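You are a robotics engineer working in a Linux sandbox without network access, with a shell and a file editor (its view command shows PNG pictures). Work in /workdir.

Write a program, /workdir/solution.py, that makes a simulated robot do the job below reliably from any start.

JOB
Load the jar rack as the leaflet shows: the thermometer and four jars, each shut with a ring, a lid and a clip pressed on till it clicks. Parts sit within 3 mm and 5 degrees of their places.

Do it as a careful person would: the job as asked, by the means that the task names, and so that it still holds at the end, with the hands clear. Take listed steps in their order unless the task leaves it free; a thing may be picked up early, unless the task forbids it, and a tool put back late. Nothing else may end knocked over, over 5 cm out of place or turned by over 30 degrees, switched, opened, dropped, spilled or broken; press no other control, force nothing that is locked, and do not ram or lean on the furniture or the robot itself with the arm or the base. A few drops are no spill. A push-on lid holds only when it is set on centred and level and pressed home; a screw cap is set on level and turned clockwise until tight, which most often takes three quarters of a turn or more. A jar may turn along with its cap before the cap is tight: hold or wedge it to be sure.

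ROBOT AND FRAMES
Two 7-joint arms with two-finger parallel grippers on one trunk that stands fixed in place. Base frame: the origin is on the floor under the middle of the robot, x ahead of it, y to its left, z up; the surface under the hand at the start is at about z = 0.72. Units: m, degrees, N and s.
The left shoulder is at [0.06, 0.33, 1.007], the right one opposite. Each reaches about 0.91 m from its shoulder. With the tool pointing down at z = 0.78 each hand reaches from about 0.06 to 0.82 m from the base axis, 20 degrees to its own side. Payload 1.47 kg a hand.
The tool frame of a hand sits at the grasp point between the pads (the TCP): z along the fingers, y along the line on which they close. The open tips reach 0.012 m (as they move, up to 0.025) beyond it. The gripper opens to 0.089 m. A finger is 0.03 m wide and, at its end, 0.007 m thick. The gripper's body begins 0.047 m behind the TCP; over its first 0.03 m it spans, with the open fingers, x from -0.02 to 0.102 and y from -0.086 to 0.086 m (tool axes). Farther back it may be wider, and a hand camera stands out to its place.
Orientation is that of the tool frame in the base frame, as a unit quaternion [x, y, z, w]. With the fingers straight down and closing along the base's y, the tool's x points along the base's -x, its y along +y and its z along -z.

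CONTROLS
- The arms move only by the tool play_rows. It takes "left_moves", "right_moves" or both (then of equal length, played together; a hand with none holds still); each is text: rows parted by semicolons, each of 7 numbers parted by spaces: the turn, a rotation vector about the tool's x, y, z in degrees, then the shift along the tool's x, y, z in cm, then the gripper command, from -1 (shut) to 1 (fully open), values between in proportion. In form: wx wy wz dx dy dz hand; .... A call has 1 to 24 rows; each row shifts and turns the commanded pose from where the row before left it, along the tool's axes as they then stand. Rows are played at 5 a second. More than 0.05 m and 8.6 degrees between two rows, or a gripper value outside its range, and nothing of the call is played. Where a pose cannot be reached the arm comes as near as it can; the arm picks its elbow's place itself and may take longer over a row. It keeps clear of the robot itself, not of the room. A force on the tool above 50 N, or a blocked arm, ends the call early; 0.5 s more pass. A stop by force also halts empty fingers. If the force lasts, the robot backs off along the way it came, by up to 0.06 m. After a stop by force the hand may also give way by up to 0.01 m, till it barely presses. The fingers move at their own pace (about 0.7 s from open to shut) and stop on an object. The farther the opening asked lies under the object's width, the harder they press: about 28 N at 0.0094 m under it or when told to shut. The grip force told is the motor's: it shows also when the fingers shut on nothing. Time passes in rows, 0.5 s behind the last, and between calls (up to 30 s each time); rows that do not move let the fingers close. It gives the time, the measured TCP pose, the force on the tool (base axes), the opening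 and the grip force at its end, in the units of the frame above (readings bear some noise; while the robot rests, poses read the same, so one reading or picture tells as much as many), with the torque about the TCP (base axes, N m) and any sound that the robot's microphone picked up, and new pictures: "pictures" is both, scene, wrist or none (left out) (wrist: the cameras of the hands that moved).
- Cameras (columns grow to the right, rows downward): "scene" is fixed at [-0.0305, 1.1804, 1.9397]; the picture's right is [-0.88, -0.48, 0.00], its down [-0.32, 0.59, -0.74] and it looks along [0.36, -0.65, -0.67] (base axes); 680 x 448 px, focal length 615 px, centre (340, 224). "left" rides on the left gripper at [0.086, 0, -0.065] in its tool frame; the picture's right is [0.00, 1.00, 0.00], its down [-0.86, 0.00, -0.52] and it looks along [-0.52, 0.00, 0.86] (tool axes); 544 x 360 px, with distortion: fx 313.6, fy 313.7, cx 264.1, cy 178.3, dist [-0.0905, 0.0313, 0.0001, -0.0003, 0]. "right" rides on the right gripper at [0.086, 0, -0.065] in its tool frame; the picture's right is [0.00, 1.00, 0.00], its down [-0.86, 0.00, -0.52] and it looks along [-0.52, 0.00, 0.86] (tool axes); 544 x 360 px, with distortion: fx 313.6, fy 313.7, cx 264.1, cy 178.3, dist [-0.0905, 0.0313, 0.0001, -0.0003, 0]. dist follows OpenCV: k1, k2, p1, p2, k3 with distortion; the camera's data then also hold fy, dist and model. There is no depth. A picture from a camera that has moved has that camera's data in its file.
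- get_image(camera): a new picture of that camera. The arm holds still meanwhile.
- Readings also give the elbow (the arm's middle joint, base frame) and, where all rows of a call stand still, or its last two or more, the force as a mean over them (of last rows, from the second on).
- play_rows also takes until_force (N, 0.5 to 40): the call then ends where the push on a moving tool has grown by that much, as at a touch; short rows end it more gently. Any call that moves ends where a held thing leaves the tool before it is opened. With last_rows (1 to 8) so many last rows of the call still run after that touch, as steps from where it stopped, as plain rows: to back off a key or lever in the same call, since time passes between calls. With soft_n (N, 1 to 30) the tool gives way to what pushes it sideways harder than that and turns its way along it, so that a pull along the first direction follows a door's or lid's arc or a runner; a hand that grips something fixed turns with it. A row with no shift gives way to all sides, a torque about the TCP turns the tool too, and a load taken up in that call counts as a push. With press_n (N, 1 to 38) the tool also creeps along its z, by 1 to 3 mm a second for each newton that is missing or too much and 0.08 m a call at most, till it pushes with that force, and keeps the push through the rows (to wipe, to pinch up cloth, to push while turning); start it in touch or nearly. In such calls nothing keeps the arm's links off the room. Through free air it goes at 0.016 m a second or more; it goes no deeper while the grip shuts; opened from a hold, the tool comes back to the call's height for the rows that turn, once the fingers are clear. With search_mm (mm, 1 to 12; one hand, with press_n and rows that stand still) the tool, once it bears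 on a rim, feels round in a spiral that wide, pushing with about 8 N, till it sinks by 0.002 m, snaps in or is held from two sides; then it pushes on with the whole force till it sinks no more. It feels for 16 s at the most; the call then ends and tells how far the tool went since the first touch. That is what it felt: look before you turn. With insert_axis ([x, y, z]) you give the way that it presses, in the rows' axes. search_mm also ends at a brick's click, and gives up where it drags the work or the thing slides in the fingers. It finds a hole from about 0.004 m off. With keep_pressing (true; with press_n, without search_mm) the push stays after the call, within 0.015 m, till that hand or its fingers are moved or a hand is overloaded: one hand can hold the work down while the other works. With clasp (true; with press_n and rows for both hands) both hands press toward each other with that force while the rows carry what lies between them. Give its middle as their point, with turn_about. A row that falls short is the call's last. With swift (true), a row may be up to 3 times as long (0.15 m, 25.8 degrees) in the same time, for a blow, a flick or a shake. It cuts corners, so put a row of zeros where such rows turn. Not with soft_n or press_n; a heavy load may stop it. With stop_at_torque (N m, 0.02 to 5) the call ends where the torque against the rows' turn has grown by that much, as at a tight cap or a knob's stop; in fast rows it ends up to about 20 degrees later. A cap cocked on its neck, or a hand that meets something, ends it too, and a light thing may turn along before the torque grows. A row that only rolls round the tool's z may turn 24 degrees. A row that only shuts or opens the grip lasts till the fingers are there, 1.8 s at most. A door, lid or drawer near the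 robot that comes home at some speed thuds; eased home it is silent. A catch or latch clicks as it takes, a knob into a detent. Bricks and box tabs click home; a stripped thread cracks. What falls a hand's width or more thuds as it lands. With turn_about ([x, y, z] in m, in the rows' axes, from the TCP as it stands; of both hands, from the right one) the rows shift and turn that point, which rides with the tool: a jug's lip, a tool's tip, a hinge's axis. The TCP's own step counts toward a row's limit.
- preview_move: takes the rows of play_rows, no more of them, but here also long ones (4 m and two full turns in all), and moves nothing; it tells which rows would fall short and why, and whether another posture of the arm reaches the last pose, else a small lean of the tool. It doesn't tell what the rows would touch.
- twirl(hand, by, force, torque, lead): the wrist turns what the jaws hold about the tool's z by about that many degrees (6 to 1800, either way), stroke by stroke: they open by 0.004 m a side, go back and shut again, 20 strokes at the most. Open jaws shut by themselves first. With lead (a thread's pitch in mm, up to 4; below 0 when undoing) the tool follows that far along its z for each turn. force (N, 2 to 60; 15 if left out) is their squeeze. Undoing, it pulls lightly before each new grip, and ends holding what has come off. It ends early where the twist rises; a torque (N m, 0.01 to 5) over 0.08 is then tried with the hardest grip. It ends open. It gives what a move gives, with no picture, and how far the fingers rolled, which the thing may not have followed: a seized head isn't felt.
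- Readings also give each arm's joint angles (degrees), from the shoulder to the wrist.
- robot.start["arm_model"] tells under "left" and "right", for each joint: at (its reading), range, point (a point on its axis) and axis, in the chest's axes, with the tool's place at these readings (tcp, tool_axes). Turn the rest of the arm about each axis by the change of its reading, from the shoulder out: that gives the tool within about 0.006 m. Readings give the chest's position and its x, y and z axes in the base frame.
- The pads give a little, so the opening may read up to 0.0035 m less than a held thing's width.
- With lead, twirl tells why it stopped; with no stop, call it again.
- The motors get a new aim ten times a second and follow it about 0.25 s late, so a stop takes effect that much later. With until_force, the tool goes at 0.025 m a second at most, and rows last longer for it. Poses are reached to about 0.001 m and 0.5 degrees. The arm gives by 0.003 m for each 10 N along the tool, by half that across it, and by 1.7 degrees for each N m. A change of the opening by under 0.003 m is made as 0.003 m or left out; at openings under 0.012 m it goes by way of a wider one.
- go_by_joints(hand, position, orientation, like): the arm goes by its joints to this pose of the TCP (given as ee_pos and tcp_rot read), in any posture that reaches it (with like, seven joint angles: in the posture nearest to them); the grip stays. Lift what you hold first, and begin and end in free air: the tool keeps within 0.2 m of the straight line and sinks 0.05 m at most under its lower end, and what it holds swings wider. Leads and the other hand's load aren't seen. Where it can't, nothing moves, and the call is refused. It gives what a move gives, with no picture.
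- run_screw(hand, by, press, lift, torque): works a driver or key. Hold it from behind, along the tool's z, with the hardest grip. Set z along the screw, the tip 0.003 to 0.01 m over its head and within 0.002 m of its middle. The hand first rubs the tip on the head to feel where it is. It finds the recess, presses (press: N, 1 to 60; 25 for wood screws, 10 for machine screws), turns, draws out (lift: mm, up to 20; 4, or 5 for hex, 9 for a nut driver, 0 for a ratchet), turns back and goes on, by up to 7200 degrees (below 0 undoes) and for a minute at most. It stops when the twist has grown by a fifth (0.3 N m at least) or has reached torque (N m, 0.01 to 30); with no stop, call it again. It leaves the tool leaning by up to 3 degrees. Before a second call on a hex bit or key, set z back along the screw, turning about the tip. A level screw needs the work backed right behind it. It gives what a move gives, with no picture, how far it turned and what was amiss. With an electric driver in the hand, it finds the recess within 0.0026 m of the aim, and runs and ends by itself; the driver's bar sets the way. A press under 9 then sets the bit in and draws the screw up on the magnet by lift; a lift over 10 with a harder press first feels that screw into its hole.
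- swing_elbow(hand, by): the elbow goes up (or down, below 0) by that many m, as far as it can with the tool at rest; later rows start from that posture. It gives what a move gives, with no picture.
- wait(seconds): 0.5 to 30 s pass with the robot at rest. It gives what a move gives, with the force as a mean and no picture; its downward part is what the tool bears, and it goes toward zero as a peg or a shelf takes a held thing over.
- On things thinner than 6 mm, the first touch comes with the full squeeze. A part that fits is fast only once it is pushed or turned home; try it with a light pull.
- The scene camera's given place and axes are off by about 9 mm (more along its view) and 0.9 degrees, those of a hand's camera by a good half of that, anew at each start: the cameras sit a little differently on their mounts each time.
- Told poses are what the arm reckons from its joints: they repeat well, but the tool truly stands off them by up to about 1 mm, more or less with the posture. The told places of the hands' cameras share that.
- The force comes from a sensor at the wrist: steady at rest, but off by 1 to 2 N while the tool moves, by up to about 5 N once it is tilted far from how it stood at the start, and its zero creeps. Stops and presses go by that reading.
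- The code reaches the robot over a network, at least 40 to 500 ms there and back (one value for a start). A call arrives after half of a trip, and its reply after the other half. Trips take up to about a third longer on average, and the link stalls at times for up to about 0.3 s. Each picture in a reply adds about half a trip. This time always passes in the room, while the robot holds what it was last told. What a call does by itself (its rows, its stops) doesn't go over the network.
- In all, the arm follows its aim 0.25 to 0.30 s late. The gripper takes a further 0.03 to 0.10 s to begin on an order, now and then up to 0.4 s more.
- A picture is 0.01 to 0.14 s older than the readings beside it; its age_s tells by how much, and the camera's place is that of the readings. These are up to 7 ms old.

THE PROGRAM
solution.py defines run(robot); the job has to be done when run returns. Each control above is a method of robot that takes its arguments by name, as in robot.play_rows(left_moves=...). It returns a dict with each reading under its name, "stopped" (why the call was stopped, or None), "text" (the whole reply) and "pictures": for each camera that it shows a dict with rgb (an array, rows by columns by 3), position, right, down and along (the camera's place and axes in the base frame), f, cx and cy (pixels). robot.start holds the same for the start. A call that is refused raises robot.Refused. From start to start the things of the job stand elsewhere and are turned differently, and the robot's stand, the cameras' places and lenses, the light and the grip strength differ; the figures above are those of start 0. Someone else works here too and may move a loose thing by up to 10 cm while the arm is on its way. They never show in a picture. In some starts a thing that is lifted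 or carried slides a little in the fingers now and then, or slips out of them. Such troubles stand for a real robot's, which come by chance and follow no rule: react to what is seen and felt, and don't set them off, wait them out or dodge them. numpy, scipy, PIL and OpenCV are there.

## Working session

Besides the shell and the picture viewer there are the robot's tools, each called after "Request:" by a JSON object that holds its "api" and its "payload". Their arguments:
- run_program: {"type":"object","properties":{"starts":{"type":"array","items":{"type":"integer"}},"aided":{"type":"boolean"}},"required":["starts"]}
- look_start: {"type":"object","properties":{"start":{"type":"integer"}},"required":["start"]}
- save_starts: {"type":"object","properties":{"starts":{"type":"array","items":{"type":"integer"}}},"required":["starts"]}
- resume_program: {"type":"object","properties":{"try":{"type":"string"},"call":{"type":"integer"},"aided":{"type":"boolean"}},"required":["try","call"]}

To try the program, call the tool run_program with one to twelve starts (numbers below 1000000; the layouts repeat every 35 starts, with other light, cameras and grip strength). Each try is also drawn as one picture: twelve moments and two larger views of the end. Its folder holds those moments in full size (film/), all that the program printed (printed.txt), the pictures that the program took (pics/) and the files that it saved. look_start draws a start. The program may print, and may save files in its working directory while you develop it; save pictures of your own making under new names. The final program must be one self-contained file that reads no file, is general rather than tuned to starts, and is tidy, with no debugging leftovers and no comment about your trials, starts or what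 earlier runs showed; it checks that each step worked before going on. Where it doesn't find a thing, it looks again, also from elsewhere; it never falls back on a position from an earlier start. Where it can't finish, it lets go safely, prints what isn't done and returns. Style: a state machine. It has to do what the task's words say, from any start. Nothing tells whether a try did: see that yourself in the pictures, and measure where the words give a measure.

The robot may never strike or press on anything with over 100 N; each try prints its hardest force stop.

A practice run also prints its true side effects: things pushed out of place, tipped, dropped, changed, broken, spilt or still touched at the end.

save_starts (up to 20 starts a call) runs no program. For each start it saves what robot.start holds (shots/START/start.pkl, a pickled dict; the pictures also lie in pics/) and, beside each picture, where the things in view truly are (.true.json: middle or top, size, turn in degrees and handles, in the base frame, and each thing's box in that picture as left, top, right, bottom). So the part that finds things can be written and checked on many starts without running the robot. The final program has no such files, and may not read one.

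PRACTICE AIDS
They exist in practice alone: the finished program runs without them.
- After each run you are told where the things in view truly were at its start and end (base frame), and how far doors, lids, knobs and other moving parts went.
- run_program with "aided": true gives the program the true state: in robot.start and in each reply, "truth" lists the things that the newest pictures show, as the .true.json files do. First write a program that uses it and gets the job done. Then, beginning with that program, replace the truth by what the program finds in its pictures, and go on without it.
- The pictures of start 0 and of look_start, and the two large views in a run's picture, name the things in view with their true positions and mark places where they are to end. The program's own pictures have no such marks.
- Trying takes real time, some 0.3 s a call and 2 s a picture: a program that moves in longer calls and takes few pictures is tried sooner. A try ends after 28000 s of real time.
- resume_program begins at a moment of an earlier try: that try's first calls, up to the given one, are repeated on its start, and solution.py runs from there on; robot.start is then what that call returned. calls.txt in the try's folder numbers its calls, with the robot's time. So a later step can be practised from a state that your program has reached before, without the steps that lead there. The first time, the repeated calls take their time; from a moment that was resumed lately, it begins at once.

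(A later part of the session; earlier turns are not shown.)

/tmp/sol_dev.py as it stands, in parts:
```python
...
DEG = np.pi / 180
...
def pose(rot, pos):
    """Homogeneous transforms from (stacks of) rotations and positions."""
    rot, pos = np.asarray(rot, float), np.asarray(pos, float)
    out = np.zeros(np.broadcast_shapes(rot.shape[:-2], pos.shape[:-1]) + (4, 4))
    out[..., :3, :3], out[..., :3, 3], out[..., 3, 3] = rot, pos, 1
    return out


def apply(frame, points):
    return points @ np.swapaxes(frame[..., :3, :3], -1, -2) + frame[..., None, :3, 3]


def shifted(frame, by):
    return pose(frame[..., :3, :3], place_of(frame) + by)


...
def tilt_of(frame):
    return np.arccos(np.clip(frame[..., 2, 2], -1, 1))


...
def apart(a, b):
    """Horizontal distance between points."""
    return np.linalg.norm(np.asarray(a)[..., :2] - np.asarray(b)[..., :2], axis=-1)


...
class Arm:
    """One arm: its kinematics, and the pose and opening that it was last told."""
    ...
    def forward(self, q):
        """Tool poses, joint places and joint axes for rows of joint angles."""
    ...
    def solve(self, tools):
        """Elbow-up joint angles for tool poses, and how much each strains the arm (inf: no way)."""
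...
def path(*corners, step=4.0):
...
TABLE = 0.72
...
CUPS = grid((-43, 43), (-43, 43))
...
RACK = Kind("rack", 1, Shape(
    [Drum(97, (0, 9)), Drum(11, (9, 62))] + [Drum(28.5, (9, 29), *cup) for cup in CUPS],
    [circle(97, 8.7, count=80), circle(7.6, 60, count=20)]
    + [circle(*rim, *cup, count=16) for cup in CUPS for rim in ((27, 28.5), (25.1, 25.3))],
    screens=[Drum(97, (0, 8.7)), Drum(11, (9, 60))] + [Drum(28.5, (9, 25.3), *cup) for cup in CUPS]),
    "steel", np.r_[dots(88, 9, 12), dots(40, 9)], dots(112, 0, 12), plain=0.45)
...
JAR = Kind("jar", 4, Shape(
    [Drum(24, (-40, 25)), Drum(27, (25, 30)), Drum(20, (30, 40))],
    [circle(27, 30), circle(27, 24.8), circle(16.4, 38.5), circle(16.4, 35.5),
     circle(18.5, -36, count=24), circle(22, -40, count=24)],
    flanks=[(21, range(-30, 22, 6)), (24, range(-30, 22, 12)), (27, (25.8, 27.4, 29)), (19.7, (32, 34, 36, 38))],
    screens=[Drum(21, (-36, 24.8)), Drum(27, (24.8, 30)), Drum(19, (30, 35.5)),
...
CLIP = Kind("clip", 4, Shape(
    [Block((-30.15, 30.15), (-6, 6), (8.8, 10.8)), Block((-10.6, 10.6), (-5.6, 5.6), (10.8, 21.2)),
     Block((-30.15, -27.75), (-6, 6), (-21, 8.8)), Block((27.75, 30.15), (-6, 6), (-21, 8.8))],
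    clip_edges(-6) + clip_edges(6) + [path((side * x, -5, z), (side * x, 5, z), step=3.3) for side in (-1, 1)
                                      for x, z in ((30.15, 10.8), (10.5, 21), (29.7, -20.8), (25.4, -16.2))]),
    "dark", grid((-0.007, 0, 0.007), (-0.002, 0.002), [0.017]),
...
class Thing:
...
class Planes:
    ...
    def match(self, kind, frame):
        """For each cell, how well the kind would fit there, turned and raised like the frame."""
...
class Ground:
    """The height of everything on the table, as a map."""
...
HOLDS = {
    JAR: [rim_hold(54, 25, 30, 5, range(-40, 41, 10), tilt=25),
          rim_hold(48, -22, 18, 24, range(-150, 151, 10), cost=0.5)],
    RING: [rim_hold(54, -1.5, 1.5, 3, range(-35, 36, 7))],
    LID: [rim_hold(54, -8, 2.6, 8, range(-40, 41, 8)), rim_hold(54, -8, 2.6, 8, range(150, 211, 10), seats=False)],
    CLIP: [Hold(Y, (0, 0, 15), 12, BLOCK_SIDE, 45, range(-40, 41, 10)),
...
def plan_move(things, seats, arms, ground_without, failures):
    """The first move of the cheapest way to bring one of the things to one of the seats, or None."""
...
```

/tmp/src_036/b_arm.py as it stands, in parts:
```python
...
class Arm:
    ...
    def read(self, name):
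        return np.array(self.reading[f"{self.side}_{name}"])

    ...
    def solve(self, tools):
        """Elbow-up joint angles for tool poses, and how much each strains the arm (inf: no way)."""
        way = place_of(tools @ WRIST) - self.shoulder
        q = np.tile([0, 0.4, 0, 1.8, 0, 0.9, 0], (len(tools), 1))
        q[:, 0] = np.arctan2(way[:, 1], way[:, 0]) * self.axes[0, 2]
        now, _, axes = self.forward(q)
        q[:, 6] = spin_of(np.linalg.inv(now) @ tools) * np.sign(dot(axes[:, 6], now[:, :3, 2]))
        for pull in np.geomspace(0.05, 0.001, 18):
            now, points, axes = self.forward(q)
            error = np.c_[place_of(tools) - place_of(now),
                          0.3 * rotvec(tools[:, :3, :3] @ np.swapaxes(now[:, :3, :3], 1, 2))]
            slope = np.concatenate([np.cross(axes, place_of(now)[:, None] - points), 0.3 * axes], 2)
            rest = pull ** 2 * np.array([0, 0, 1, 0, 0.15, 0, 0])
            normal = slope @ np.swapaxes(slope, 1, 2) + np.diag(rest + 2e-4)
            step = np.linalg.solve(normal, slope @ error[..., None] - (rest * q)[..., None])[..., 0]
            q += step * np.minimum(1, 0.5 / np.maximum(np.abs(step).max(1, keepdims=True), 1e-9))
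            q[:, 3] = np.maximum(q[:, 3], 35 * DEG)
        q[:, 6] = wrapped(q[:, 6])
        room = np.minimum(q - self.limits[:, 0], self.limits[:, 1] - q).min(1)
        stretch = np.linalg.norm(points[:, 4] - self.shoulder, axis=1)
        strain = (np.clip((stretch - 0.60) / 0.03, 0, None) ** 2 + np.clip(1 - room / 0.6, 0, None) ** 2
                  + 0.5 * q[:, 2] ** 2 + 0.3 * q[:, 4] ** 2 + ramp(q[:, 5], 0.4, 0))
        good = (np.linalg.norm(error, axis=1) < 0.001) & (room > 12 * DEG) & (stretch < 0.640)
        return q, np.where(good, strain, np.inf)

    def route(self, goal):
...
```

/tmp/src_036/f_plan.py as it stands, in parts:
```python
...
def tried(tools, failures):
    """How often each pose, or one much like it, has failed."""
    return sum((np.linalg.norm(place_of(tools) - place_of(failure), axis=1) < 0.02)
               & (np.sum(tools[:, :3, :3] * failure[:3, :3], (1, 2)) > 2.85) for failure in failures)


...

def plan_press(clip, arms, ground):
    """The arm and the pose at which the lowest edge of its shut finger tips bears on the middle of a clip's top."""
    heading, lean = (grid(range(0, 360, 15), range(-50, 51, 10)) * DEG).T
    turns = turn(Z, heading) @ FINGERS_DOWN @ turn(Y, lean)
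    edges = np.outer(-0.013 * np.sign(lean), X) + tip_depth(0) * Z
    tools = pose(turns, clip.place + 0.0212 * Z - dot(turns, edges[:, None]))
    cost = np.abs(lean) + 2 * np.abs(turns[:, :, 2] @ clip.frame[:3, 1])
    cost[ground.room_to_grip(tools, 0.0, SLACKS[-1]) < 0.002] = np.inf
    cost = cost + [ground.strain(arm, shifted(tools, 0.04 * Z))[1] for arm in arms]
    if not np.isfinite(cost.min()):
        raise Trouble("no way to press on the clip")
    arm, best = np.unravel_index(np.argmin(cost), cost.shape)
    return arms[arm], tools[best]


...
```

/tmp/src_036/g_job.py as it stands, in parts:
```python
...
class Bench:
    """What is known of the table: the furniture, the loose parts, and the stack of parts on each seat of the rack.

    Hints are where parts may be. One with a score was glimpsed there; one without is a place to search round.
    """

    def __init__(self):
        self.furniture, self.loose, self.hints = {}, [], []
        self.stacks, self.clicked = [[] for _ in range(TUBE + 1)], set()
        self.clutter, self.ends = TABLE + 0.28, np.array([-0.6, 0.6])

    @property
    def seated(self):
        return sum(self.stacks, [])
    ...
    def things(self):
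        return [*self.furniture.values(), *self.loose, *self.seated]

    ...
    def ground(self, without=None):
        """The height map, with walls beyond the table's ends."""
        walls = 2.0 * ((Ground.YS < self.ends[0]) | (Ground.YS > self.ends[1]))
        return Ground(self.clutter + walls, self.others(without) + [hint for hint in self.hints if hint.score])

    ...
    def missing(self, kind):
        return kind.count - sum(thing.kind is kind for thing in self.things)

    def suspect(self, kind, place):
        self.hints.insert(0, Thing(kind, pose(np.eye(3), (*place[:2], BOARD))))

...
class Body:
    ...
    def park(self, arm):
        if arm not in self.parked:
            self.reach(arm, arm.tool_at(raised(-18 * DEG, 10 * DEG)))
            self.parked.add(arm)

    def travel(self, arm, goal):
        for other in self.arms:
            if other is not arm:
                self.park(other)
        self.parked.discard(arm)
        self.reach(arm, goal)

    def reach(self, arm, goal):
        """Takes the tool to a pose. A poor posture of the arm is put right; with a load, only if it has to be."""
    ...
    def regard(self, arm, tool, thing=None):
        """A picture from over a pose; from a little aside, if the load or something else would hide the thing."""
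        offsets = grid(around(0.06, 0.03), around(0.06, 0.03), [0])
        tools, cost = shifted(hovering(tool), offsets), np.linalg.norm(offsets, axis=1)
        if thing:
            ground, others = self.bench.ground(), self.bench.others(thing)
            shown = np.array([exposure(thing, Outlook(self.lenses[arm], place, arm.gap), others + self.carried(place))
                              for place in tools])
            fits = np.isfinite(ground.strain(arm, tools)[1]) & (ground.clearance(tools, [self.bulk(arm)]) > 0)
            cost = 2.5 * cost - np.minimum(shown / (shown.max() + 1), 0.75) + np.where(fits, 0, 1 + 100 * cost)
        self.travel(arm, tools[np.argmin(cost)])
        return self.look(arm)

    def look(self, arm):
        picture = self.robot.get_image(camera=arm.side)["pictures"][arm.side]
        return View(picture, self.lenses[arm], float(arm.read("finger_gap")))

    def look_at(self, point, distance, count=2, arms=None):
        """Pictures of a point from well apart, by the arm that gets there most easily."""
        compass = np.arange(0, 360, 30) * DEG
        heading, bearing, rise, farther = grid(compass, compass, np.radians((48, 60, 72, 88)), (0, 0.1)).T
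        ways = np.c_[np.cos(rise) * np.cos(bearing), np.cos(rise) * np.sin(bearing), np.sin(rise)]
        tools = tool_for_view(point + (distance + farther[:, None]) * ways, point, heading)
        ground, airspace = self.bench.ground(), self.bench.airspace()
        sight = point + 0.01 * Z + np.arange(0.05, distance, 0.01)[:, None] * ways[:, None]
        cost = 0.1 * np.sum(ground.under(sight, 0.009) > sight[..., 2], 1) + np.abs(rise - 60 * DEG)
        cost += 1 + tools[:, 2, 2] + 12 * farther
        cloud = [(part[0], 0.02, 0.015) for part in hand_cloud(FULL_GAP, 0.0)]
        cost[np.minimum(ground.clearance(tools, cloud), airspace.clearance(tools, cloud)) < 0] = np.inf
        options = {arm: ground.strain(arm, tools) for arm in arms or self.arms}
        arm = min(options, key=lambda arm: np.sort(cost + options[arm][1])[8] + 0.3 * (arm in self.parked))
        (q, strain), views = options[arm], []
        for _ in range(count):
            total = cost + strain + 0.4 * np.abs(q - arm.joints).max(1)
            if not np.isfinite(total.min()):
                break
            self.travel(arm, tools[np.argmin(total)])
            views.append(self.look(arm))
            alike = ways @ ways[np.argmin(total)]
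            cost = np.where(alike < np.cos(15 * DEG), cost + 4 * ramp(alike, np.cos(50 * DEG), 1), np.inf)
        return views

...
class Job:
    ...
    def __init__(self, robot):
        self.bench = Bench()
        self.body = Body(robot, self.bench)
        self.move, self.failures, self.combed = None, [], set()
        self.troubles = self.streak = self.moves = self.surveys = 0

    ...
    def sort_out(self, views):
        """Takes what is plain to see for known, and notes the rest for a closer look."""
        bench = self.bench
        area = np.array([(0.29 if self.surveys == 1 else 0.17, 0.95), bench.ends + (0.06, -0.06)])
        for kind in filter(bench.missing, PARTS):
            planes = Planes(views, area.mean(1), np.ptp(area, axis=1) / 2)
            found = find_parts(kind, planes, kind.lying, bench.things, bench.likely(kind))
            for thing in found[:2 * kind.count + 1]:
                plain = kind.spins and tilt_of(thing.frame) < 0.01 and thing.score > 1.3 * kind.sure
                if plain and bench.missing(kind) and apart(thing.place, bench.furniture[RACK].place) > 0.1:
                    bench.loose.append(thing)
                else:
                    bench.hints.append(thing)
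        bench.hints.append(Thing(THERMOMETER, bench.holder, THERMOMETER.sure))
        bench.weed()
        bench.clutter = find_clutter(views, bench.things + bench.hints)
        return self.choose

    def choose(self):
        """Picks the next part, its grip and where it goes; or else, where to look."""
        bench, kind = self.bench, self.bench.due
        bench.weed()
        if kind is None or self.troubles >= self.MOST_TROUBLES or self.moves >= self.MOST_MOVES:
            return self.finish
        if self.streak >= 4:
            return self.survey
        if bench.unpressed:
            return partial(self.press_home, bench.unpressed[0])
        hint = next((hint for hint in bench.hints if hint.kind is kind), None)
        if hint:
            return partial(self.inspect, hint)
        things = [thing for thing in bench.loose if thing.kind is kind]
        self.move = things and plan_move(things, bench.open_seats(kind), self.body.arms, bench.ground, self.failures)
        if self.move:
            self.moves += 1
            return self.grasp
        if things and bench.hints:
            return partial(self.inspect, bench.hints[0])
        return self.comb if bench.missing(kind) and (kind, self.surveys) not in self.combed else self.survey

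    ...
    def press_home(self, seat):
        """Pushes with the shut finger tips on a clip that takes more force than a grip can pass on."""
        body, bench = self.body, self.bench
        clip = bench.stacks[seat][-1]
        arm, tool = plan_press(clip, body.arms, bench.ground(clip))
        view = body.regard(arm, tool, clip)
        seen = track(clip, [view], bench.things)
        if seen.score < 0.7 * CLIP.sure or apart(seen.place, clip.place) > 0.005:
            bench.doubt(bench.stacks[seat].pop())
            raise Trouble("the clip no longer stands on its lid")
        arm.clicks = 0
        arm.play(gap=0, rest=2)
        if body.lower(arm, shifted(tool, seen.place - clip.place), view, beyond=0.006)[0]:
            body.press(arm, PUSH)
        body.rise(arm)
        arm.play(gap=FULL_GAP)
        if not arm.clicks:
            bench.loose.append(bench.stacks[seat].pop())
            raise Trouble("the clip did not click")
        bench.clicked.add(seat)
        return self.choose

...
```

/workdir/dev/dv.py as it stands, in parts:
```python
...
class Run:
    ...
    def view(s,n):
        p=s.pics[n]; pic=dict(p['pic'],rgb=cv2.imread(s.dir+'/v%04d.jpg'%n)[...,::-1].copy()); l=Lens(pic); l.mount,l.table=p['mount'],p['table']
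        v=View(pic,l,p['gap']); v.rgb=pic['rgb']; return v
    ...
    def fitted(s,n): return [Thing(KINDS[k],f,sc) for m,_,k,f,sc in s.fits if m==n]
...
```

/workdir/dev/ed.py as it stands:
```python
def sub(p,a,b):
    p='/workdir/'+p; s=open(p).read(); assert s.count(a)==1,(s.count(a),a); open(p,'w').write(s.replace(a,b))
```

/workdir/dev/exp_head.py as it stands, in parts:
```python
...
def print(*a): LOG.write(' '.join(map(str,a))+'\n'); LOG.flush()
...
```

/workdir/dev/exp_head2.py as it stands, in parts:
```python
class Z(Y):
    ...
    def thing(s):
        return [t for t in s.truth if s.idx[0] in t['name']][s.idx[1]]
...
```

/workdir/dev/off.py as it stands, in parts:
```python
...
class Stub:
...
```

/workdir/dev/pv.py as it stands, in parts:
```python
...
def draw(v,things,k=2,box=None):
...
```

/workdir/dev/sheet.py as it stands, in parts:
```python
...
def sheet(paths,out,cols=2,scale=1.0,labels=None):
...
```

```bash
cd /workdir; grep -n -E "MOVE|TROUBLE|REFUSED" runs/036_start125/log.txt | tail -40 | cut -c1-220; cat dev/dv.py | head -60; cat dev/r
```

```text
40:  MOVE jar 0.68 (713.1 442.8 769.0) t0.0 ERR [-0.9 -0.2 -0. ] t0 y143.0 left hold 0 0>0 seat 3 [508.7  99.6 769. ] t0 held [-0.   0.  45.5]
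64:  MOVE jar 0.57 (700.3 298.2 769.0) t0.0 ERR [-0.7  0.2 -0. ] t0 y165.0 left hold 0 0>0 seat 2 [594.2  88.2 769. ] t0 held [-0.   0.  45.5]
88:  MOVE jar 0.67 (621.4 415.0 769.0) t0.0 ERR [-0.6 -0.  -0. ] t0 y-90.0 left hold 0 0>0 seat 0 [583.    3.2 769. ] t0 held [-0.   0.  45.5]
111:  MOVE jar 0.61 (610.8 278.4 769.0) t0.0 ERR [-0.2  0.4 -0. ] t0 y158.0 left hold 0 0>0 seat 0 [583.    3.2 769. ] t0 held [-0.   0.  45.5]
148:  TROUBLE the jar did not go home
172:  MOVE jar 0.72 (610.7 277.0 769.0) t0.0 ERR [-0.3  0.  -0. ] t0 y-96.0 left hold 0 0>0 seat 0 [583.6   3.4 769. ] t0 held [-0.   0.  45.5]
209:  TROUBLE the jar did not go home
233:  MOVE jar 0.73 (609.2 278.7 769.0) t0.0 ERR [ 0.2  0.7 -0. ] t0 y84.0 left hold 0 10>10 seat 0 [582.8   1.6 769. ] t0 held [-4.8  0.  45. ]
270:  TROUBLE the jar did not go home
314:  MOVE jar 0.62 (609.1 278.6 769.0) t0.0 ERR [ 0.1  0.6 -0. ] t0 y84.0 left hold 0 0>0 seat 0 [582.5   2.3 769. ] t0 held [-0.   0.  45.5]
351:  TROUBLE the jar did not go home
385:  MOVE jar 0.72 (609.0 277.2 769.0) t0.0 ERR [ 0.   0.2 -0. ] t0 y-111.0 left hold 0 0>0 seat 0 [581.    0.9 769. ] t0 held [-0.   0.  45.5]
422:  TROUBLE the jar did not go home
456:  MOVE jar 0.73 (607.5 278.6 769.0) t0.0 ERR [ 0.5 -0.4 -0. ] t0 y99.0 left hold 0 0>0 seat 0 [583.1   3.2 769. ] t0 held [-0.   0.  45.5]
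493:  TROUBLE the jar did not go home
523:  MOVE jar 0.72 (607.6 280.0 769.0) t0.0 ERR [ 0.6  0.  -0. ] t0 y-22.0 left hold 0 0>0 seat 0 [582.1   2.4 769. ] t0 held [-0.   0.  45.5]
561:  TROUBLE the jar did not go home
# load a run's pictures
import sys,os,time,pickle,glob; sys.path.insert(0,'/workdir/dev')
from pv import *
KINDS={k.name:k for k in FURNITURE+PARTS}
class Run:
    def __init__(s,name):
        s.dir=glob.glob('/workdir/runs/%s*'%name)[0]; d=pickle.load(open(s.dir+'/dev.pkl','rb')); s.pics,s.fits=d['pics'],d['fits']
    def view(s,n):
        p=s.pics[n]; pic=dict(p['pic'],rgb=cv2.imread(s.dir+'/v%04d.jpg'%n)[...,::-1].copy()); l=Lens(pic); l.mount,l.table=p['mount'],p['table']
        v=View(pic,l,p['gap']); v.rgb=pic['rgb']; return v
    def things(s,n): return [Thing(KINDS[k],f) for k,f in s.pics[n]['things']]
    def load(s,n):
        l=s.pics[n]['load']; return l and Thing(KINDS[l[0]],l[1])
    def fitted(s,n): return [Thing(KINDS[k],f,sc) for m,_,k,f,sc in s.fits if m==n]
    def truth(s,n,kind,near):
        return min((t for t in s.pics[n]['truth'] if NAMES[t['name']] is kind),key=lambda t:np.linalg.norm(t['centre']-near))
#!/bin/bash
# run a scratch script (stdin) with the dev helpers
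cd /workdir; rm -f out/a.png; (echo "import sys; sys.path.insert(0,'/workdir/dev'); from dv import *"; cat) > /tmp/scratch_$$.py; python /tmp/scratch_$$.py "$@"; rm /tmp/scratch_$$.py
```

```bash
cd /workdir; sed -n 108,172p runs/036_start125/log.txt | cut -c1-220; sed -n 745,760p runs/036_start131/log.txt | cut -c1-300; tail -30 runs/036_start131/calls.txt | cut -c1-300
```

```text
     find_parts jar 0.53 (574.0 -4.1 771.4) t89.8 ERR [ 0.  -0.1 -1.6] t90 y-18.0
     refit jar 0.53 (574.0 -4.1 771.6) t89.9 ERR [ 0.  -0.1 -1.4] t90 y-18.0
CHOOSE #93 t=261 cpu=76
  MOVE jar 0.61 (610.8 278.4 769.0) t0.0 ERR [-0.2  0.4 -0. ] t0 y158.0 left hold 0 0>0 seat 0 [583.    3.2 769. ] t0 held [-0.   0.  45.5]
GRASP #93 t=261 cpu=78
  #95 look left [ -11   21   19  104   -8   56 -123]
     narrow jar 0.50 (610.5 277.8 769.0) t0.0 ERR [-0.5 -0.2 -0. ] t0 y158.0
  #98 play_rows  [611.5 278.  815.3] F [ 0.2 -0.2 -0.1] gap 74.4/74.00 0.10N 
    left -0.4 
  #99 play_rows  [611.7 277.9 815.6] F [0.1 0.  0.3] gap 53.6/44.50 24.30N 
CARRY #100 t=281 cpu=78
  #103 look left [ 36  50  -9  57   7  73 111]
     narrow jar 0.60 (643.5 -24.1 836.7) t1.1 ERR [-0.5  1.9 -1.3] t1 y15.0
     narrow jar 0.60 (643.5 -24.2 836.7) t1.1 ERR [-0.5  1.8 -1.3] t1 y15.0
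     narrow jar 0.59 (643.6 -24.2 836.7) t1.1 ERR [-0.4  1.8 -1.3] t1 y15.0
    load [ 0.5 -0.2 46. ] change [ 0.5 -0.2  0.6] [ 0.2  0.4 -0. ]
     narrow rack 0.39 (546.0 51.8 720.0) t0.0 y83.0 ERR [ -0.    0.8 -31. ] t0 y172.0
PUT #103 t=290 cpu=79
  #104 play_rows  [582.8   2.9 883.5] F [ 0.2 -0.4 -2.6] gap 53.6/44.50 24.80N 
  #105 play_rows  [583.2   2.6 882.7] F [ 0.  -0.2 -2.4] gap 53.6/44.50 24.70N stopped in row 2 (left hand): the force on the tool changed 
    left 66.8 touch
  #106 play_rows  [583.7   2.4 882.5] F [-0.1  0.1  0.9] gap 53.6/44.50 25.00N 
  #107 play_rows  [583.9   2.2 882.4] F [-0.9  0.4  4.7] gap 53.6/44.50 24.70N 
  #108 play_rows  [583.7   2.3 882.4] F [-0.7  0.3  8. ] gap 53.6/44.50 24.80N 
  #109 play_rows  [583.4   2.4 882.4] F [ 0.2 -0.3 -1.5] gap 53.6/44.50 24.40N 
CARRY #110 t=302 cpu=79
  #112 look left [ 36  50  -9  58   7  73 111]
     narrow jar 0.56 (643.2 -24.6 838.0) t1.1 ERR [ 0.2  1.4 -1. ] t1 y15.0
     narrow jar 0.57 (643.1 -24.5 838.0) t1.3 ERR [ 0.1  1.5 -1. ] t1 y15.0
     narrow jar 0.56 (643.2 -24.5 838.1) t1.3 ERR [ 0.2  1.5 -0.9] t1 y15.0
    load [ 0.7 -0.2 46.1] change [ 0.2 -0.1  0. ] [0.1 0.6 0. ]
     narrow rack 0.38 (546.5 51.6 720.0) t0.0 y82.7 ERR [  0.5   0.6 -31. ] t0 y172.0
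PUT #112 t=304 cpu=79
  #113 play_rows  [583.3   2.5 884.5] F [ 0.1 -0.2 -2.5] gap 53.6/44.50 24.50N 
  #114 play_rows  [583.8   2.  882.4] F [ 0.1 -0.3 -2.7] gap 53.6/44.50 24.70N stopped in row 2 (left hand): the force on the tool changed 
    left 66.7 touch
  #115 play_rows  [584.3   1.9 882.4] F [-0.5  0.4  2.2] gap 53.6/44.50 24.50N 
  #116 play_rows  [584.1   1.9 882.4] F [-0.8  0.2  4.7] gap 53.6/44.50 25.10N 
  #117 play_rows  [584.2   1.9 882.4] F [-1.   0.7  7.4] gap 53.6/44.50 25.10N 
  #118 play_rows  [583.9   2.  882.4] F [-0.1 -0.1 -1.9] gap 53.6/44.50 25.00N 
  TROUBLE the jar did not go home
RECOVER #119 t=315 cpu=79
  #120 look left [ 39  30 -10  80   6  71 111]
     narrow jar 0.55 (583.5 4.1 905.7) t0.6 ERR [-0.5  1.1 -1.3] t0 y15.0
     narrow jar 0.55 (583.5 4.2 905.7) t0.7 ERR [-0.5  1.2 -1.3] t0 y15.0
     narrow jar 0.54 (583.4 4.3 905.8) t0.8 ERR [-0.6  1.3 -1.2] t0 y15.0
    load [ 0.8 -0.3 46. ] change [ 0.1 -0.  -0.1] [ 0.1  0.3 -0. ]
  #122 look left [  7  21  -2 103   0  57 -24]
  #123 play_rows  [611.1 278.4 884.6] F [ 0.1 -0.2 -2.5] gap 53.6/44.50 24.70N 
  #124 play_rows  [610.5 277.8 815.4] F [ 0.  -0.3 -2.3] gap 53.6/44.50 24.40N stopped in row 13 (left hand): the force on the tool changed
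    left -1.4 touch
CHOOSE #127 t=333 cpu=80
INSPECT #127 t=333 cpu=80
SEARCH #127 t=333 cpu=80
  #129 look left [  7  27   0  92   1  59 -23]
  #131 look left [ -2  25  -8 100  26  57  17]
     find_parts jar 0.59 (610.9 277.6 769.0) t0.0 ERR [-0.1  0.6 -0. ] t0 y-96.0
CHOOSE #131 t=338 cpu=85
INSPECT #131 t=338 cpu=85
  #133 look left [ 10  23  -5 103   2  53   4]
  #135 look left [ 13  16   1 117 -24  41 -40]
     find_parts jar 0.72 (610.7 277.0 769.0) t0.0 ERR [-0.3  0.  -0. ] t0 y-96.0
     refit jar 0.72 (610.7 277.0 769.0) t0.0 ERR [-0.3  0.  -0. ] t0 y-96.0
CHOOSE #135 t=350 cpu=86
  MOVE jar 0.72 (610.7 277.0 769.0) t0.0 ERR [-0.3  0.  -0. ] t0 y-96.0 left hold 0 0>0 seat 0 [583.6   3.4 769. ] t0 held [-0.   0.  45.5]
VERIFY #584 t=1351 cpu=357
  #586 look right [  25   48   31   85   20   62 -113]
     narrow clip 0.62 (356.3 202.9 726.0) t90.0 y-120.5 ERR [-0.7 -0.1 -0. ] t90 y-120.0
     narrow clip 0.65 (356.2 202.7 727.4) t90.8 y-120.7 ERR [-0.8 -0.3  1.4] t90 y-120.0
CHOOSE #586 t=1353 cpu=358
  MOVE clip 0.62 (356.3 202.9 726.0) t90.0 y-120.5 ERR [-0.7 -0.1  0. ] t90 y-120.0 right hold 1 60>-30 seat 1 [597.1  14.1 811. ] t0 held [-13.5   0.   16.2]
GRASP #586 t=1353 cpu=358
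  #588 play_rows  [360.3 213.1 815.7] F [ 0.3 -0.2 -0.7] gap 88.8/88.90 0.10N  right hand out of reach, approached as far as the arm can: row 1 (row 1: the arm would mee
  #589 play_rows  [360.1 213.4 815.8] F [ 0.6 -0.4 -0.6] gap 88.8/88.90 0.10N  right hand out of reach, approached as far as the arm can: row 1 (row 1: the arm would mee
  #591 go_by_joints  [ 324.   126.8 1074.3] F [ 0.4  0.1 -0.6] gap 88.8/0.00 0.10N 
  #592 play_rows  [349.2 194.4 826. ] F [ 0.3 -0.5 -0.6] gap 88.8/88.90 0.10N  right hand out of reach, approached as far as the arm can: row 10 (row 10: the arm would m
  TROUBLE a move was out of reach
RECOVER #593 t=1371 cpu=358
CHOOSE #593 t=1371 cpu=358
  MOVE clip 0.62 (356.3 202.9 726.0) t90.0 y-120.5 ERR [-0.7 -0.1  0. ] t90 y-120.0 right hold 1 60>-30 seat 1 [597.1  14.1 811. ] t0 held [-13.5   0.   16.2]
GRASP #593 t=1371 cpu=359
584 1351.2 s play_rows
585 1352.6 s play_rows
586 1352.7 s get_image
587 1360.0 s play_rows
588 1360.9 s play_rows
589 1361.7 s play_rows
590 1365.0 s play_rows
591 1366.2 s go_by_joints
592 1369.8 s play_rows
593 1371.4 s play_rows
594 1373.1 s play_rows
595 1374.6 s play_rows
596 1377.3 s play_rows
597 1379.2 s go_by_joints
598 1382.9 s play_rows
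599 1384.5 s play_rows
600 1386.2 s play_rows
601 1387.8 s play_rows
602 1390.5 s play_rows
603 1392.5 s go_by_joints
604 1396.1 s play_rows
605 1397.5 s play_rows
606 1399.2 s play_rows
607 1400.8 s play_rows
608 1403.5 s play_rows
609 1405.5 s go_by_joints
610 1409.3 s play_rows
611 1410.8 s play_rows
612 1416.4 s play_rows
613 1417.5 s play_rows
```

```bash
cd /workdir; grep -l -i "itself" runs/*/calls.txt runs/*/log.txt 2>/dev/null | head -20; grep -h -i "out of reach" runs/03[1-6]*/log.txt | cut -c1-260 | head -40
```

```text
  #201 play_rows  [755.1  98.9 893.2] F [-0.2 -0.2 -0.2] gap 53.6/53.27 0.10N  left hand out of reach, approached as far as the arm can: row 2 (row 2: the arm is stretch
  #205 play_rows  [725.7 109.2 930.7] F [ 0.1 -0.4  0. ] gap 53.6/53.27 0.10N  left hand out of reach, approached as far as the arm can: row 9 (row 9: the arm is stretch
  TROUBLE a move was out of reach
  #421 play_rows  [494.8 -12.6 831.9] F [0.4 0.3 0.3] gap 88.8/88.90 0.10N  right hand out of reach, approached as far as the arm can: row 1 (row 1: joint 6 at its en
  #423 play_rows  [ 356.2   54.3 1045.2] F [-0.5  0.2  0.6] gap 88.8/88.90 0.00N  right hand out of reach, approached as far as the arm can: row 10 (row 10: joint 5, 6 at i
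  #387 play_rows  [ 367.5   38.5 1053.4] F [-0.1 -0.5 -0.1] gap 88.7/88.90 0.10N  right hand out of reach, approached as far as the arm can: row 12 (row 12: joint 5, 6 at i
  #306 play_rows  [542.7   0.9 865.2] F [ 0.   0.8 -0.6] gap 60.0/50.80 23.40N  right hand out of reach, approached as far as the arm can: row 17 (row 17: joint 7 at its 
  #308 play_rows  [ 502.1  -51.1 1019.2] F [-0.1  0.9 -0.2] gap 60.0/50.80 22.70N  right hand out of reach, approached as far as the arm can: row 7 (row 7: joint 6, 7 at its
  #325 play_rows  [ 555.  -312.7 1060.5] F [ 0.5  0.7 -0.1] gap 88.8/88.90 0.10N  right hand out of reach, approached as far as the arm can: row 7 (row 7: joint 6 at its en
  #284 play_rows  [485.5 -40.5 791.6] F [ 0.1 -0.3 -0.6] gap 60.0/50.80 23.80N  right hand out of reach, approached as far as the arm can: row 20 (row 20: joint 7 at its 
  #286 play_rows  [478.8 -54.3 975.7] F [ 0.1 -0.5 -0.2] gap 60.0/50.80 23.60N  right hand out of reach, approached as far as the arm can: row 7 (row 7: joint 6, 7 at its
  #303 play_rows  [ 542.1 -366.4 1068.5] F [ 0.3 -0.7 -0.6] gap 88.7/88.90 0.00N  right hand out of reach, approached as far as the arm can: row 7 (row 7: joint 6 at its en
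  #477 play_rows  [ 433.7  -28.3 1052.1] F [ 1.  -0.3  0.2] gap 88.3/88.90 0.10N  right hand out of reach, approached as far as the arm can: row 11 (row 11: joint 5, 6 at i
  #467 play_rows  [ 408.7   23.5 1056.4] F [ 0.   0.1 -1. ] gap 88.8/88.90 0.00N  right hand out of reach, approached as far as the arm can: row 9 (row 9: joint 5, 6 at its
  #588 play_rows  [360.3 213.1 815.7] F [ 0.3 -0.2 -0.7] gap 88.8/88.90 0.10N  right hand out of reach, approached as far as the arm can: row 1 (row 1: the arm would mee
  #589 play_rows  [360.1 213.4 815.8] F [ 0.6 -0.4 -0.6] gap 88.8/88.90 0.10N  right hand out of reach, approached as far as the arm can: row 1 (row 1: the arm would mee
  #592 play_rows  [349.2 194.4 826. ] F [ 0.3 -0.5 -0.6] gap 88.8/88.90 0.10N  right hand out of reach, approached as far as the arm can: row 10 (row 10: the arm would m
  TROUBLE a move was out of reach
  #594 play_rows  [349.9 195.8 824.7] F [ 0.2 -0.4 -0.7] gap 88.8/88.90 0.00N  right hand out of reach, approached as far as the arm can: row 3 (row 3: the arm would mee
  #598 play_rows  [349.3 194.4 825.8] F [ 0.2 -0.4 -0.7] gap 88.8/88.90 0.10N  right hand out of reach, approached as far as the arm can: row 10 (row 10: the arm would m
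  TROUBLE a move was out of reach
  #600 play_rows  [349.8 195.5 826.1] F [ 0.3  0.  -0.5] gap 88.8/88.90 0.00N  right hand out of reach, approached as far as the arm can: row 3 (row 3: the arm would mee
  #604 play_rows  [349.  194.5 825.6] F [ 0.5 -0.3 -0.2] gap 88.8/88.90 0.10N  right hand out of reach, approached as far as the arm can: row 10 (row 10: the arm would m
  TROUBLE a move was out of reach
  #606 play_rows  [350.3 195.5 826.3] F [ 0.3 -0.3 -0.7] gap 88.8/88.90 0.00N  right hand out of reach, approached as far as the arm can: row 3 (row 3: the arm would mee
  #610 play_rows  [349.2 194.9 825.6] F [ 0.1 -0.3 -0.2] gap 88.8/88.90 0.10N  right hand out of reach, approached as far as the arm can: row 10 (row 10: the arm would m
  TROUBLE a move was out of reach
  #396 play_rows  [ 373.9   31.3 1050.2] F [-0.7  0.2  0.7] gap 88.8/88.90 0.10N  right hand out of reach, approached as far as the arm can: row 11 (row 11: joint 6 at its 
  #446 play_rows  [ 424.9   12.5 1054.5] F [ 0.4  0.1 -0.3] gap 88.8/88.90 0.00N  left hand out of reach, approached as far as the arm can: row 8 (row 8: joint 6 at its end
```

```bash
cd /workdir; dev/r <<'E'
np.set_printoptions(precision=3,suppress=True,linewidth=200)
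R=Run('036_start131')
rob=Stub(131%35); arm=Arm(rob,'right')
p=R.pics[586]; print(p['aim'])
q=np.radians([25,48,31,85,20,62,-113]); t,pts,_=arm.forward(q[None]); print(pts[0], t[0][:3,3])
th=R.things(586)
for t in th: print(t.kind.name,t.place)
clip=Thing(CLIP,R.fitted(586)[0].frame)
rack=[t for t in th if t.kind is RACK][0]
arms=[Arm(rob,'left'),arm]
seats={1:pose(rack.frame[:3,:3],(0.5971,0.0141,0.811))}
m=plan_move([clip],seats,arms,lambda w:Ground(TABLE,[t for t in th if t is not w]),[])
tool=m.source@m.grip; print(m.arm.side,tool)
for dz in (0,.04,.07,.1):
    q,s=arm.solve(shifted(tool,dz*Z)[None]); print(np.degrees(q).round(),s); print(arm.forward(q)[1][0][[2,3,4,6]])
E
cat dev/pv.py | head -40
```

```text
[[-0.653  0.497 -0.571  0.364]
 [ 0.372  0.868  0.33   0.199]
 [ 0.66   0.003 -0.752  0.819]
 [ 0.     0.     0.     1.   ]]
[[ 0.06  -0.33   1.007]
 [ 0.06  -0.33   1.007]
 [ 0.257 -0.238  1.203]
 [ 0.273 -0.201  1.169]
 [ 0.446  0.07   1.028]
 [ 0.446  0.07   1.028]
 [ 0.445  0.152  0.936]] [0.36  0.201 0.823]
rack [0.634 0.062 0.72 ]
jar board [0.622 0.329 0.72 ]
lid board [ 0.621 -0.211  0.72 ]
leaflet [0.779 0.05  0.72 ]
thermometer [0.692 0.24  0.798]
jar [0.683 0.024 0.769]
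ring [0.684 0.024 0.8  ]
lid [0.683 0.023 0.81 ]
clip [0.684 0.024 0.811]
jar [0.597 0.014 0.769]
ring [0.598 0.014 0.801]
lid [0.597 0.014 0.81 ]
jar [0.672 0.111 0.769]
ring [0.673 0.111 0.8  ]
lid [0.672 0.11  0.81 ]
clip [0.671 0.11  0.811]
jar [0.585 0.099 0.769]
ring [0.585 0.099 0.8  ]
lid [0.585 0.098 0.81 ]
clip [0.584 0.098 0.811]
right [[ 0.431 -0.508  0.746  0.35 ]
 [-0.254 -0.861 -0.44   0.207]
 [ 0.866  0.    -0.5    0.746]
 [ 0.     0.     0.     1.   ]]
[[ 84.  64.  -6.  68. -50.  81. 134.]] [0.231]
[[ 0.089 -0.067  1.133]
 [ 0.097 -0.045  1.086]
 [ 0.161  0.254  0.915]
 [ 0.238  0.272  0.821]]
[[ 84.  59.  -6.  70. -50.  83. 132.]] [0.234]
[[ 0.088 -0.08   1.156]
 [ 0.096 -0.054  1.111]
 [ 0.159  0.254  0.953]
 [ 0.238  0.272  0.861]]
[[ 84.  56.  -5.  72. -50.  85. 130.]] [0.236]
[[ 0.087 -0.089  1.171]
 [ 0.095 -0.06   1.128]
 [ 0.158  0.253  0.982]
 [ 0.238  0.272  0.891]]
[[ 84.  53.  -5.  72. -51.  86. 129.]] [0.237]
[[ 0.085 -0.098  1.184]
 [ 0.094 -0.067  1.143]
 [ 0.156  0.252  1.01 ]
 [ 0.238  0.272  0.921]]
# perception test helpers
import sys,os,time; sys.path.insert(0,'/workdir/dev')
os.environ['OPENBLAS_NUM_THREADS']='1'
from off import *; build(['a_base.py','b_arm.py','c_view.py','d_kinds.py','e_find.py']+[p for p in ('f_plan.py',) if os.path.exists('/workdir/src/'+p)]); from sol_dev import *
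from data import load; from sheet import sheet
np.set_printoptions(precision=1,suppress=True,linewidth=170); cv2.setNumThreads(1)
ALL=(35,36,42,47,55,60,59,65,43,46,52,53,57,66,39)
NAMES={'jar rack':RACK,'cherry jar':JAR,'rubber sealing ring':RING,'glass jar lid':LID,'preserving thermometer':THERMOMETER,'spring clip':CLIP}
def views(s):
    d=load(s); L={v['side']:Lens(v['pic']) for v in d['views']}; V=[]
    for v in d['views']:
        w=View(v['pic'],L[v['side']],v['gap']); w.rgb=v['pic']['rgb']; w.tag=v['tag']; w.side=v['side']; V.append(w)
    return V,L,d['truth']
def draw(v,things,k=2,box=None):
    im=cv2.resize((255*(v.rgb[...,::-1]/255.)**.8).astype(np.uint8),None,fx=k,fy=k,interpolation=cv2.INTER_CUBIC)
    for t in things:
        P,T,sh=t.kind.shape.outline(t.frame,v.eye)
        for p in (v.project(P[sh])+.5)*k-.5:
            if np.abs(p).max()<5000: cv2.circle(im,tuple((p*16).round().astype(int)),14,(0,255,0),-1,cv2.LINE_AA,4)
        p=(v.project(t.place[None])[0]*k)
        if np.abs(p).max()<5000: cv2.putText(im,'%.2f'%t.score,tuple(p.astype(int)),0,.45,(255,0,255),1)
    return im
def crop(v,things,c,half,size=300):
    k=size/2/(half*v.scale(c)); im=draw(v,things,k); u=(v.project(c[None])[0]+.5)*k
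    return cv2.getRectSubPix(im,(size,size),(float(u[0]),float(u[1])))
def rmout():
    if os.path.exists('/workdir/out/a.png'): os.remove('/workdir/out/a.png')
def calibrated(s):
    V,L,T=views(s); c,fr=pickle.load(open(f'/tmp/cal_{s}.pkl','rb'))
    for k,l in L.items(): l.mount,l.table=c[k]
    return V,[Thing(k,f) for k,f in zip(FURNITURE,fr)],T
def report(found,T,kind):
    tr=[t for t in T if NAMES[t['name']] is kind]; out=[]; used=set()
    for f in found:
        d=[np.linalg.norm(f.place-t['centre']) for t in tr]; i=int(np.argmin(d))
        if d[i]<.025: used.add(i); out.append('%.2f/%.1f/%d'%(f.score,d[i]*1000,round(tilt_of(f.frame)/DEG-tr[i]['tilt'])))
        else: out.append('%.2f@%d,%d,%d,t%d'%(f.score,*(f.place*1000),tilt_of(f.frame)/DEG))
    return ' '.join(out+['MISS%s t%d'%(tr[i]['centre'],tr[i]['tilt']) for i in range(len(tr)) if i not in used])
```

View /workdir/start0/pics/000_scene.png

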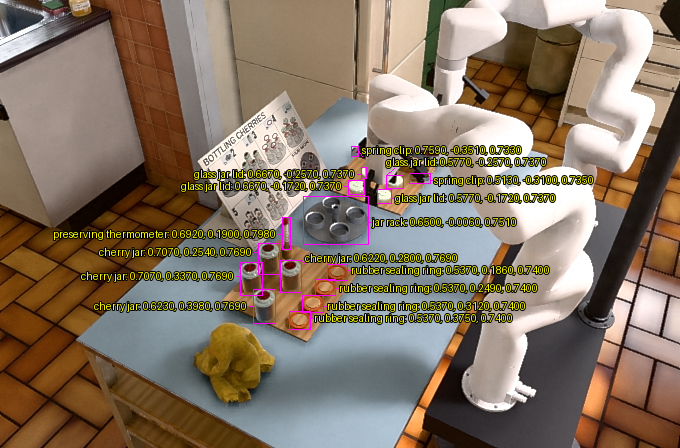

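```bash
cd /workdir; dev/r <<'E'
import re
np.set_printoptions(precision=3,suppress=True,linewidth=200)
rob=Stub(0); A={s:Arm(rob,s) for s in('left','right')}
out=[]
for f in glob.glob('runs/03[1-6]*/log.txt'):
    for l in open(f):
        m=re.match(r'\s+#(\d+) look (\w+) \[(.*)\]',l)
        if m:
            a=A[m[2]]; q=np.radians([float(x) for x in m[3].split()]); t,p,_=a.forward(q[None]); p=p[0]
            other=a.shoulder*(1,-1,1)
            out.append((apart(p[4],other),apart(p[3],other),apart(p[4],a.shoulder),apart(p[4],(0,0)),apart(p[3],(0,0)),f[5:16],m[1]))
print(len(out))
for k in range(5):
    out.sort(key=lambda r:r[k]); print(k,[(round(r[k],3),r[5],r[6]) for r in out[:6]], np.percentile([r[k] for r in out],[.5,1,2,5]))
E
```

```text
5542
0 [(np.float64(0.208), '036_start13', '492'), (np.float64(0.215), '031_start66', '158'), (np.float64(0.215), '031_start66', '165'), (np.float64(0.236), '036_start13', '515'), (np.float64(0.238), '036_start12', '438'), (np.float64(0.241), '031_start79', '316')] [0.308 0.339 0.394 0.459]
1 [(np.float64(0.39), '031_start79', '276'), (np.float64(0.392), '036_start13', '492'), (np.float64(0.4), '033_start64', '378'), (np.float64(0.4), '031_start79', '316'), (np.float64(0.4), '033_start63', '393'), (np.float64(0.402), '036_start13', '198')] [0.435 0.45  0.479 0.519]
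2 [(np.float64(0.139), '031_start69', '481'), (np.float64(0.145), '033_start88', '330'), (np.float64(0.145), '031_start65', '404'), (np.float64(0.146), '031_start65', '411'), (np.float64(0.148), '032_start50', '472'), (np.float64(0.149), '032_start50', '464')] [0.184 0.19  0.218 0.303]
3 [(np.float64(0.101), '035_start88', '78'), (np.float64(0.167), '035_start88', '74'), (np.float64(0.172), '036_start12', '367'), (np.float64(0.173), '036_start12', '424'), (np.float64(0.181), '036_start12', '441'), (np.float64(0.197), '035_start88', '76')] [0.276 0.327 0.36  0.403]
4 [(np.float64(0.097), '031_start79', '276'), (np.float64(0.114), '036_start13', '515'), (np.float64(0.121), '033_start63', '393'), (np.float64(0.122), '036_start13', '492'), (np.float64(0.131), '031_start66', '158'), (np.float64(0.131), '031_start66', '165')] [0.179 0.204 0.227 0.264]
```

```bash
cd /workdir; dev/r <<'E'
np.set_printoptions(precision=3,suppress=True,linewidth=200)
R=Run('036_start125')
n=103
th=R.things(n)
for t in th: print(t.kind.name,t.place,tilt_of(t.frame)/DEG)
rob=Stub(125%35); arms=[Arm(rob,s) for s in('left','right')]
rack=[t for t in th if t.kind is RACK][0]
lying=[t for t in th if t.kind is JAR and tilt_of(t.frame)>1][0]
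cups=apply(rack.frame,np.c_[CUPS/1000,np.full(4,.049)])
seats={i:pose(rack.frame[:3,:3],cups[i]) for i in (0,1)}
t0=time.time()
m=plan_move([lying],seats,arms,lambda w:Ground(TABLE,[t for t in th if t is not w]),[])
print(time.time()-t0, m and (m.arm.side,HOLDS[JAR].index(m.hold),m.seat,m.target,m.source@m.grip))
v=R.view(n)
sheet([draw(v,[lying],1.5)],'/workdir/out/a.png',1)
E
```

```text
rack [0.546 0.052 0.72 ] 0.024075461724801017
jar board [0.621 0.33  0.72 ] 0.007510009010302039
lid board [ 0.621 -0.209  0.72 ] 0.010163166291626276
leaflet [0.786 0.065 0.72 ] 0.005173620895011177
ring [0.536 0.362 0.741] 3.4701461543914516e-05
ring [0.536 0.425 0.741] 6.1007489013289484e-05
ring [0.536 0.299 0.74 ] 2.5584734437791434e-05
ring [0.537 0.236 0.74 ] 2.862370852062924e-05
lid [ 0.577 -0.123  0.737] 2.5226085710558956e-05
jar [ 0.574 -0.004  0.772] 89.88811845810214
jar [0.594 0.088 0.769] 0.02383462184289431
jar [0.51  0.1   0.769] 0.0296052870109387
34.94735026359558 ('left', 1, None, array([[ 1.   ,  0.   ,  0.   ,  0.272],
       [ 0.   ,  1.   ,  0.   , -0.158],
       [ 0.   ,  0.   ,  1.   ,  0.76 ],
       [ 0.   ,  0.   ,  0.   ,  1.   ]]), array([[-0.259, -0.954,  0.149,  0.572],
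       [-0.827,  0.299,  0.476, -0.01 ],
       [-0.498,  0.   , -0.867,  0.786],
       [ 0.   ,  0.   ,  0.   ,  1.   ]]))
```

```bash
cd /workdir; cat dev/ed.py; python - <<'E'
import sys; sys.path.insert(0,'dev')
from ed import sub
sub('src/b_arm.py','''        good = (np.linalg.norm(error, axis=1) < 0.001) & (room > 12 * DEG) & (stretch < 0.640)
        return q, np.where(good, strain, np.inf)''','''        good = (np.linalg.norm(error, axis=1) < 0.001) & (room > 12 * DEG) & (stretch < 0.640)
        clear_of_other_arm = apart(points[:, 4], self.shoulder * (1, -1, 1)) > 0.2
        return q, np.where(good & clear_of_other_arm, strain, np.inf)''')
sub('src/f_plan.py','def plan_press(clip, arms, ground):','def plan_press(clip, arms, ground, failures):')
sub('src/f_plan.py','''    cost = np.abs(lean) + 2 * np.abs(turns[:, :, 2] @ clip.frame[:3, 1])
''','''    cost = np.abs(lean) + 2 * np.abs(turns[:, :, 2] @ clip.frame[:3, 1]) + 1.5 * tried(tools, failures)
''')
g='src/g_job.py'
sub(g,'''    Hints are where parts may be. One with a score was glimpsed there; one without is a place to search round.
''','''    Hints are where parts may be. One with a score was glimpsed there; one without is a place to search round.
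    Failures are poses of the tool that did not work out.
''')
sub(g,'self.furniture, self.loose, self.hints = {}, [], []','self.furniture, self.loose, self.hints, self.failures = {}, [], [], []')
sub(g,'''    def suspect(self, kind, place):''','''    def on_rack(self, thing):
        return apart(thing.place, self.furniture[RACK].place) < 0.1

    def suspect(self, kind, place):''')
sub(g,'''    def travel(self, arm, goal):
        for other in self.arms:
            if other is not arm:
                self.park(other)
        self.parked.discard(arm)
        self.reach(arm, goal)
''','''    def travel(self, arm, goal, *onward):
        """Parks the other arm and goes to a pose. If that is out of reach, so are the poses that were to follow."""
        for other in self.arms:
            if other is not arm:
                self.park(other)
        self.parked.discard(arm)
        try:
            self.reach(arm, goal)
        except OutOfReach:
            self.bench.failures += [goal, *onward]
            raise
''')
sub(g,'''        self.travel(arm, tools[np.argmin(cost)])
        return self.look(arm)''','''        self.travel(arm, tools[np.argmin(cost)], tool)
        return self.look(arm)''')
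sub(g,'cost += 1 + tools[:, 2, 2] + 12 * farther','cost += 1 + tools[:, 2, 2] + 12 * farther + 9 * tried(tools, self.bench.failures)')
sub(g,'self.move, self.failures, self.combed = None, [], set()','self.move, self.combed = None, set()')
sub(g,'''if plain and bench.missing(kind) and apart(thing.place, bench.furniture[RACK].place) > 0.1:''','''if plain and bench.missing(kind) and not bench.on_rack(thing):''')
sub(g,'''        """Picks the next part, its grip and where it goes; or else, where to look."""''','''        """Picks the next part (first one that lies loose on the rack), its grip and its way; or else, where to look."""''')
sub(g,'''        things = [thing for thing in bench.loose if thing.kind is kind]
''','''        things = [thing for thing in bench.loose if thing.kind is kind]
        things = list(filter(bench.on_rack, things)) or things
''')
sub(g,'plan_press(clip, body.arms, bench.ground(clip))','plan_press(clip, body.arms, bench.ground(clip), bench.failures)')
s=open(g).read()
import re
print([l for l in s.split('\n') if 'self.failures' in l])
E
grep -n "self.failures" src/g_job.py
```

```text
def sub(p,a,b):
    p='/workdir/'+p; s=open(p).read(); assert s.count(a)==1,(s.count(a),a); open(p,'w').write(s.replace(a,b))
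['        self.furniture, self.loose, self.hints, self.failures = {}, [], [], []', '        self.move = things and plan_move(things, bench.open_seats(kind), self.body.arms, bench.ground, self.failures)', '            self.failures.append(move.source @ move.grip)', '        self.failures.append(tool)', '        self.failures.pop()', '                self.failures.append(self.move.target @ self.move.grip)', '            self.failures.append(tool)', '            tool = plan_set_down(load, move, self.bench.ground(), self.failures) if self.streak < 9 else None', '                self.failures.append(tool)', '                self.failures.pop()']
18:        self.furniture, self.loose, self.hints, self.failures = {}, [], [], []
449:        self.move = things and plan_move(things, bench.open_seats(kind), self.body.arms, bench.ground, self.failures)
506:            self.failures.append(move.source @ move.grip)
510:        self.failures.append(tool)
521:        self.failures.pop()
582:                self.failures.append(self.move.target @ self.move.grip)
598:            self.failures.append(tool)
650:            tool = plan_set_down(load, move, self.bench.ground(), self.failures) if self.streak < 9 else None
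654:                self.failures.append(tool)
656:                self.failures.pop()
```

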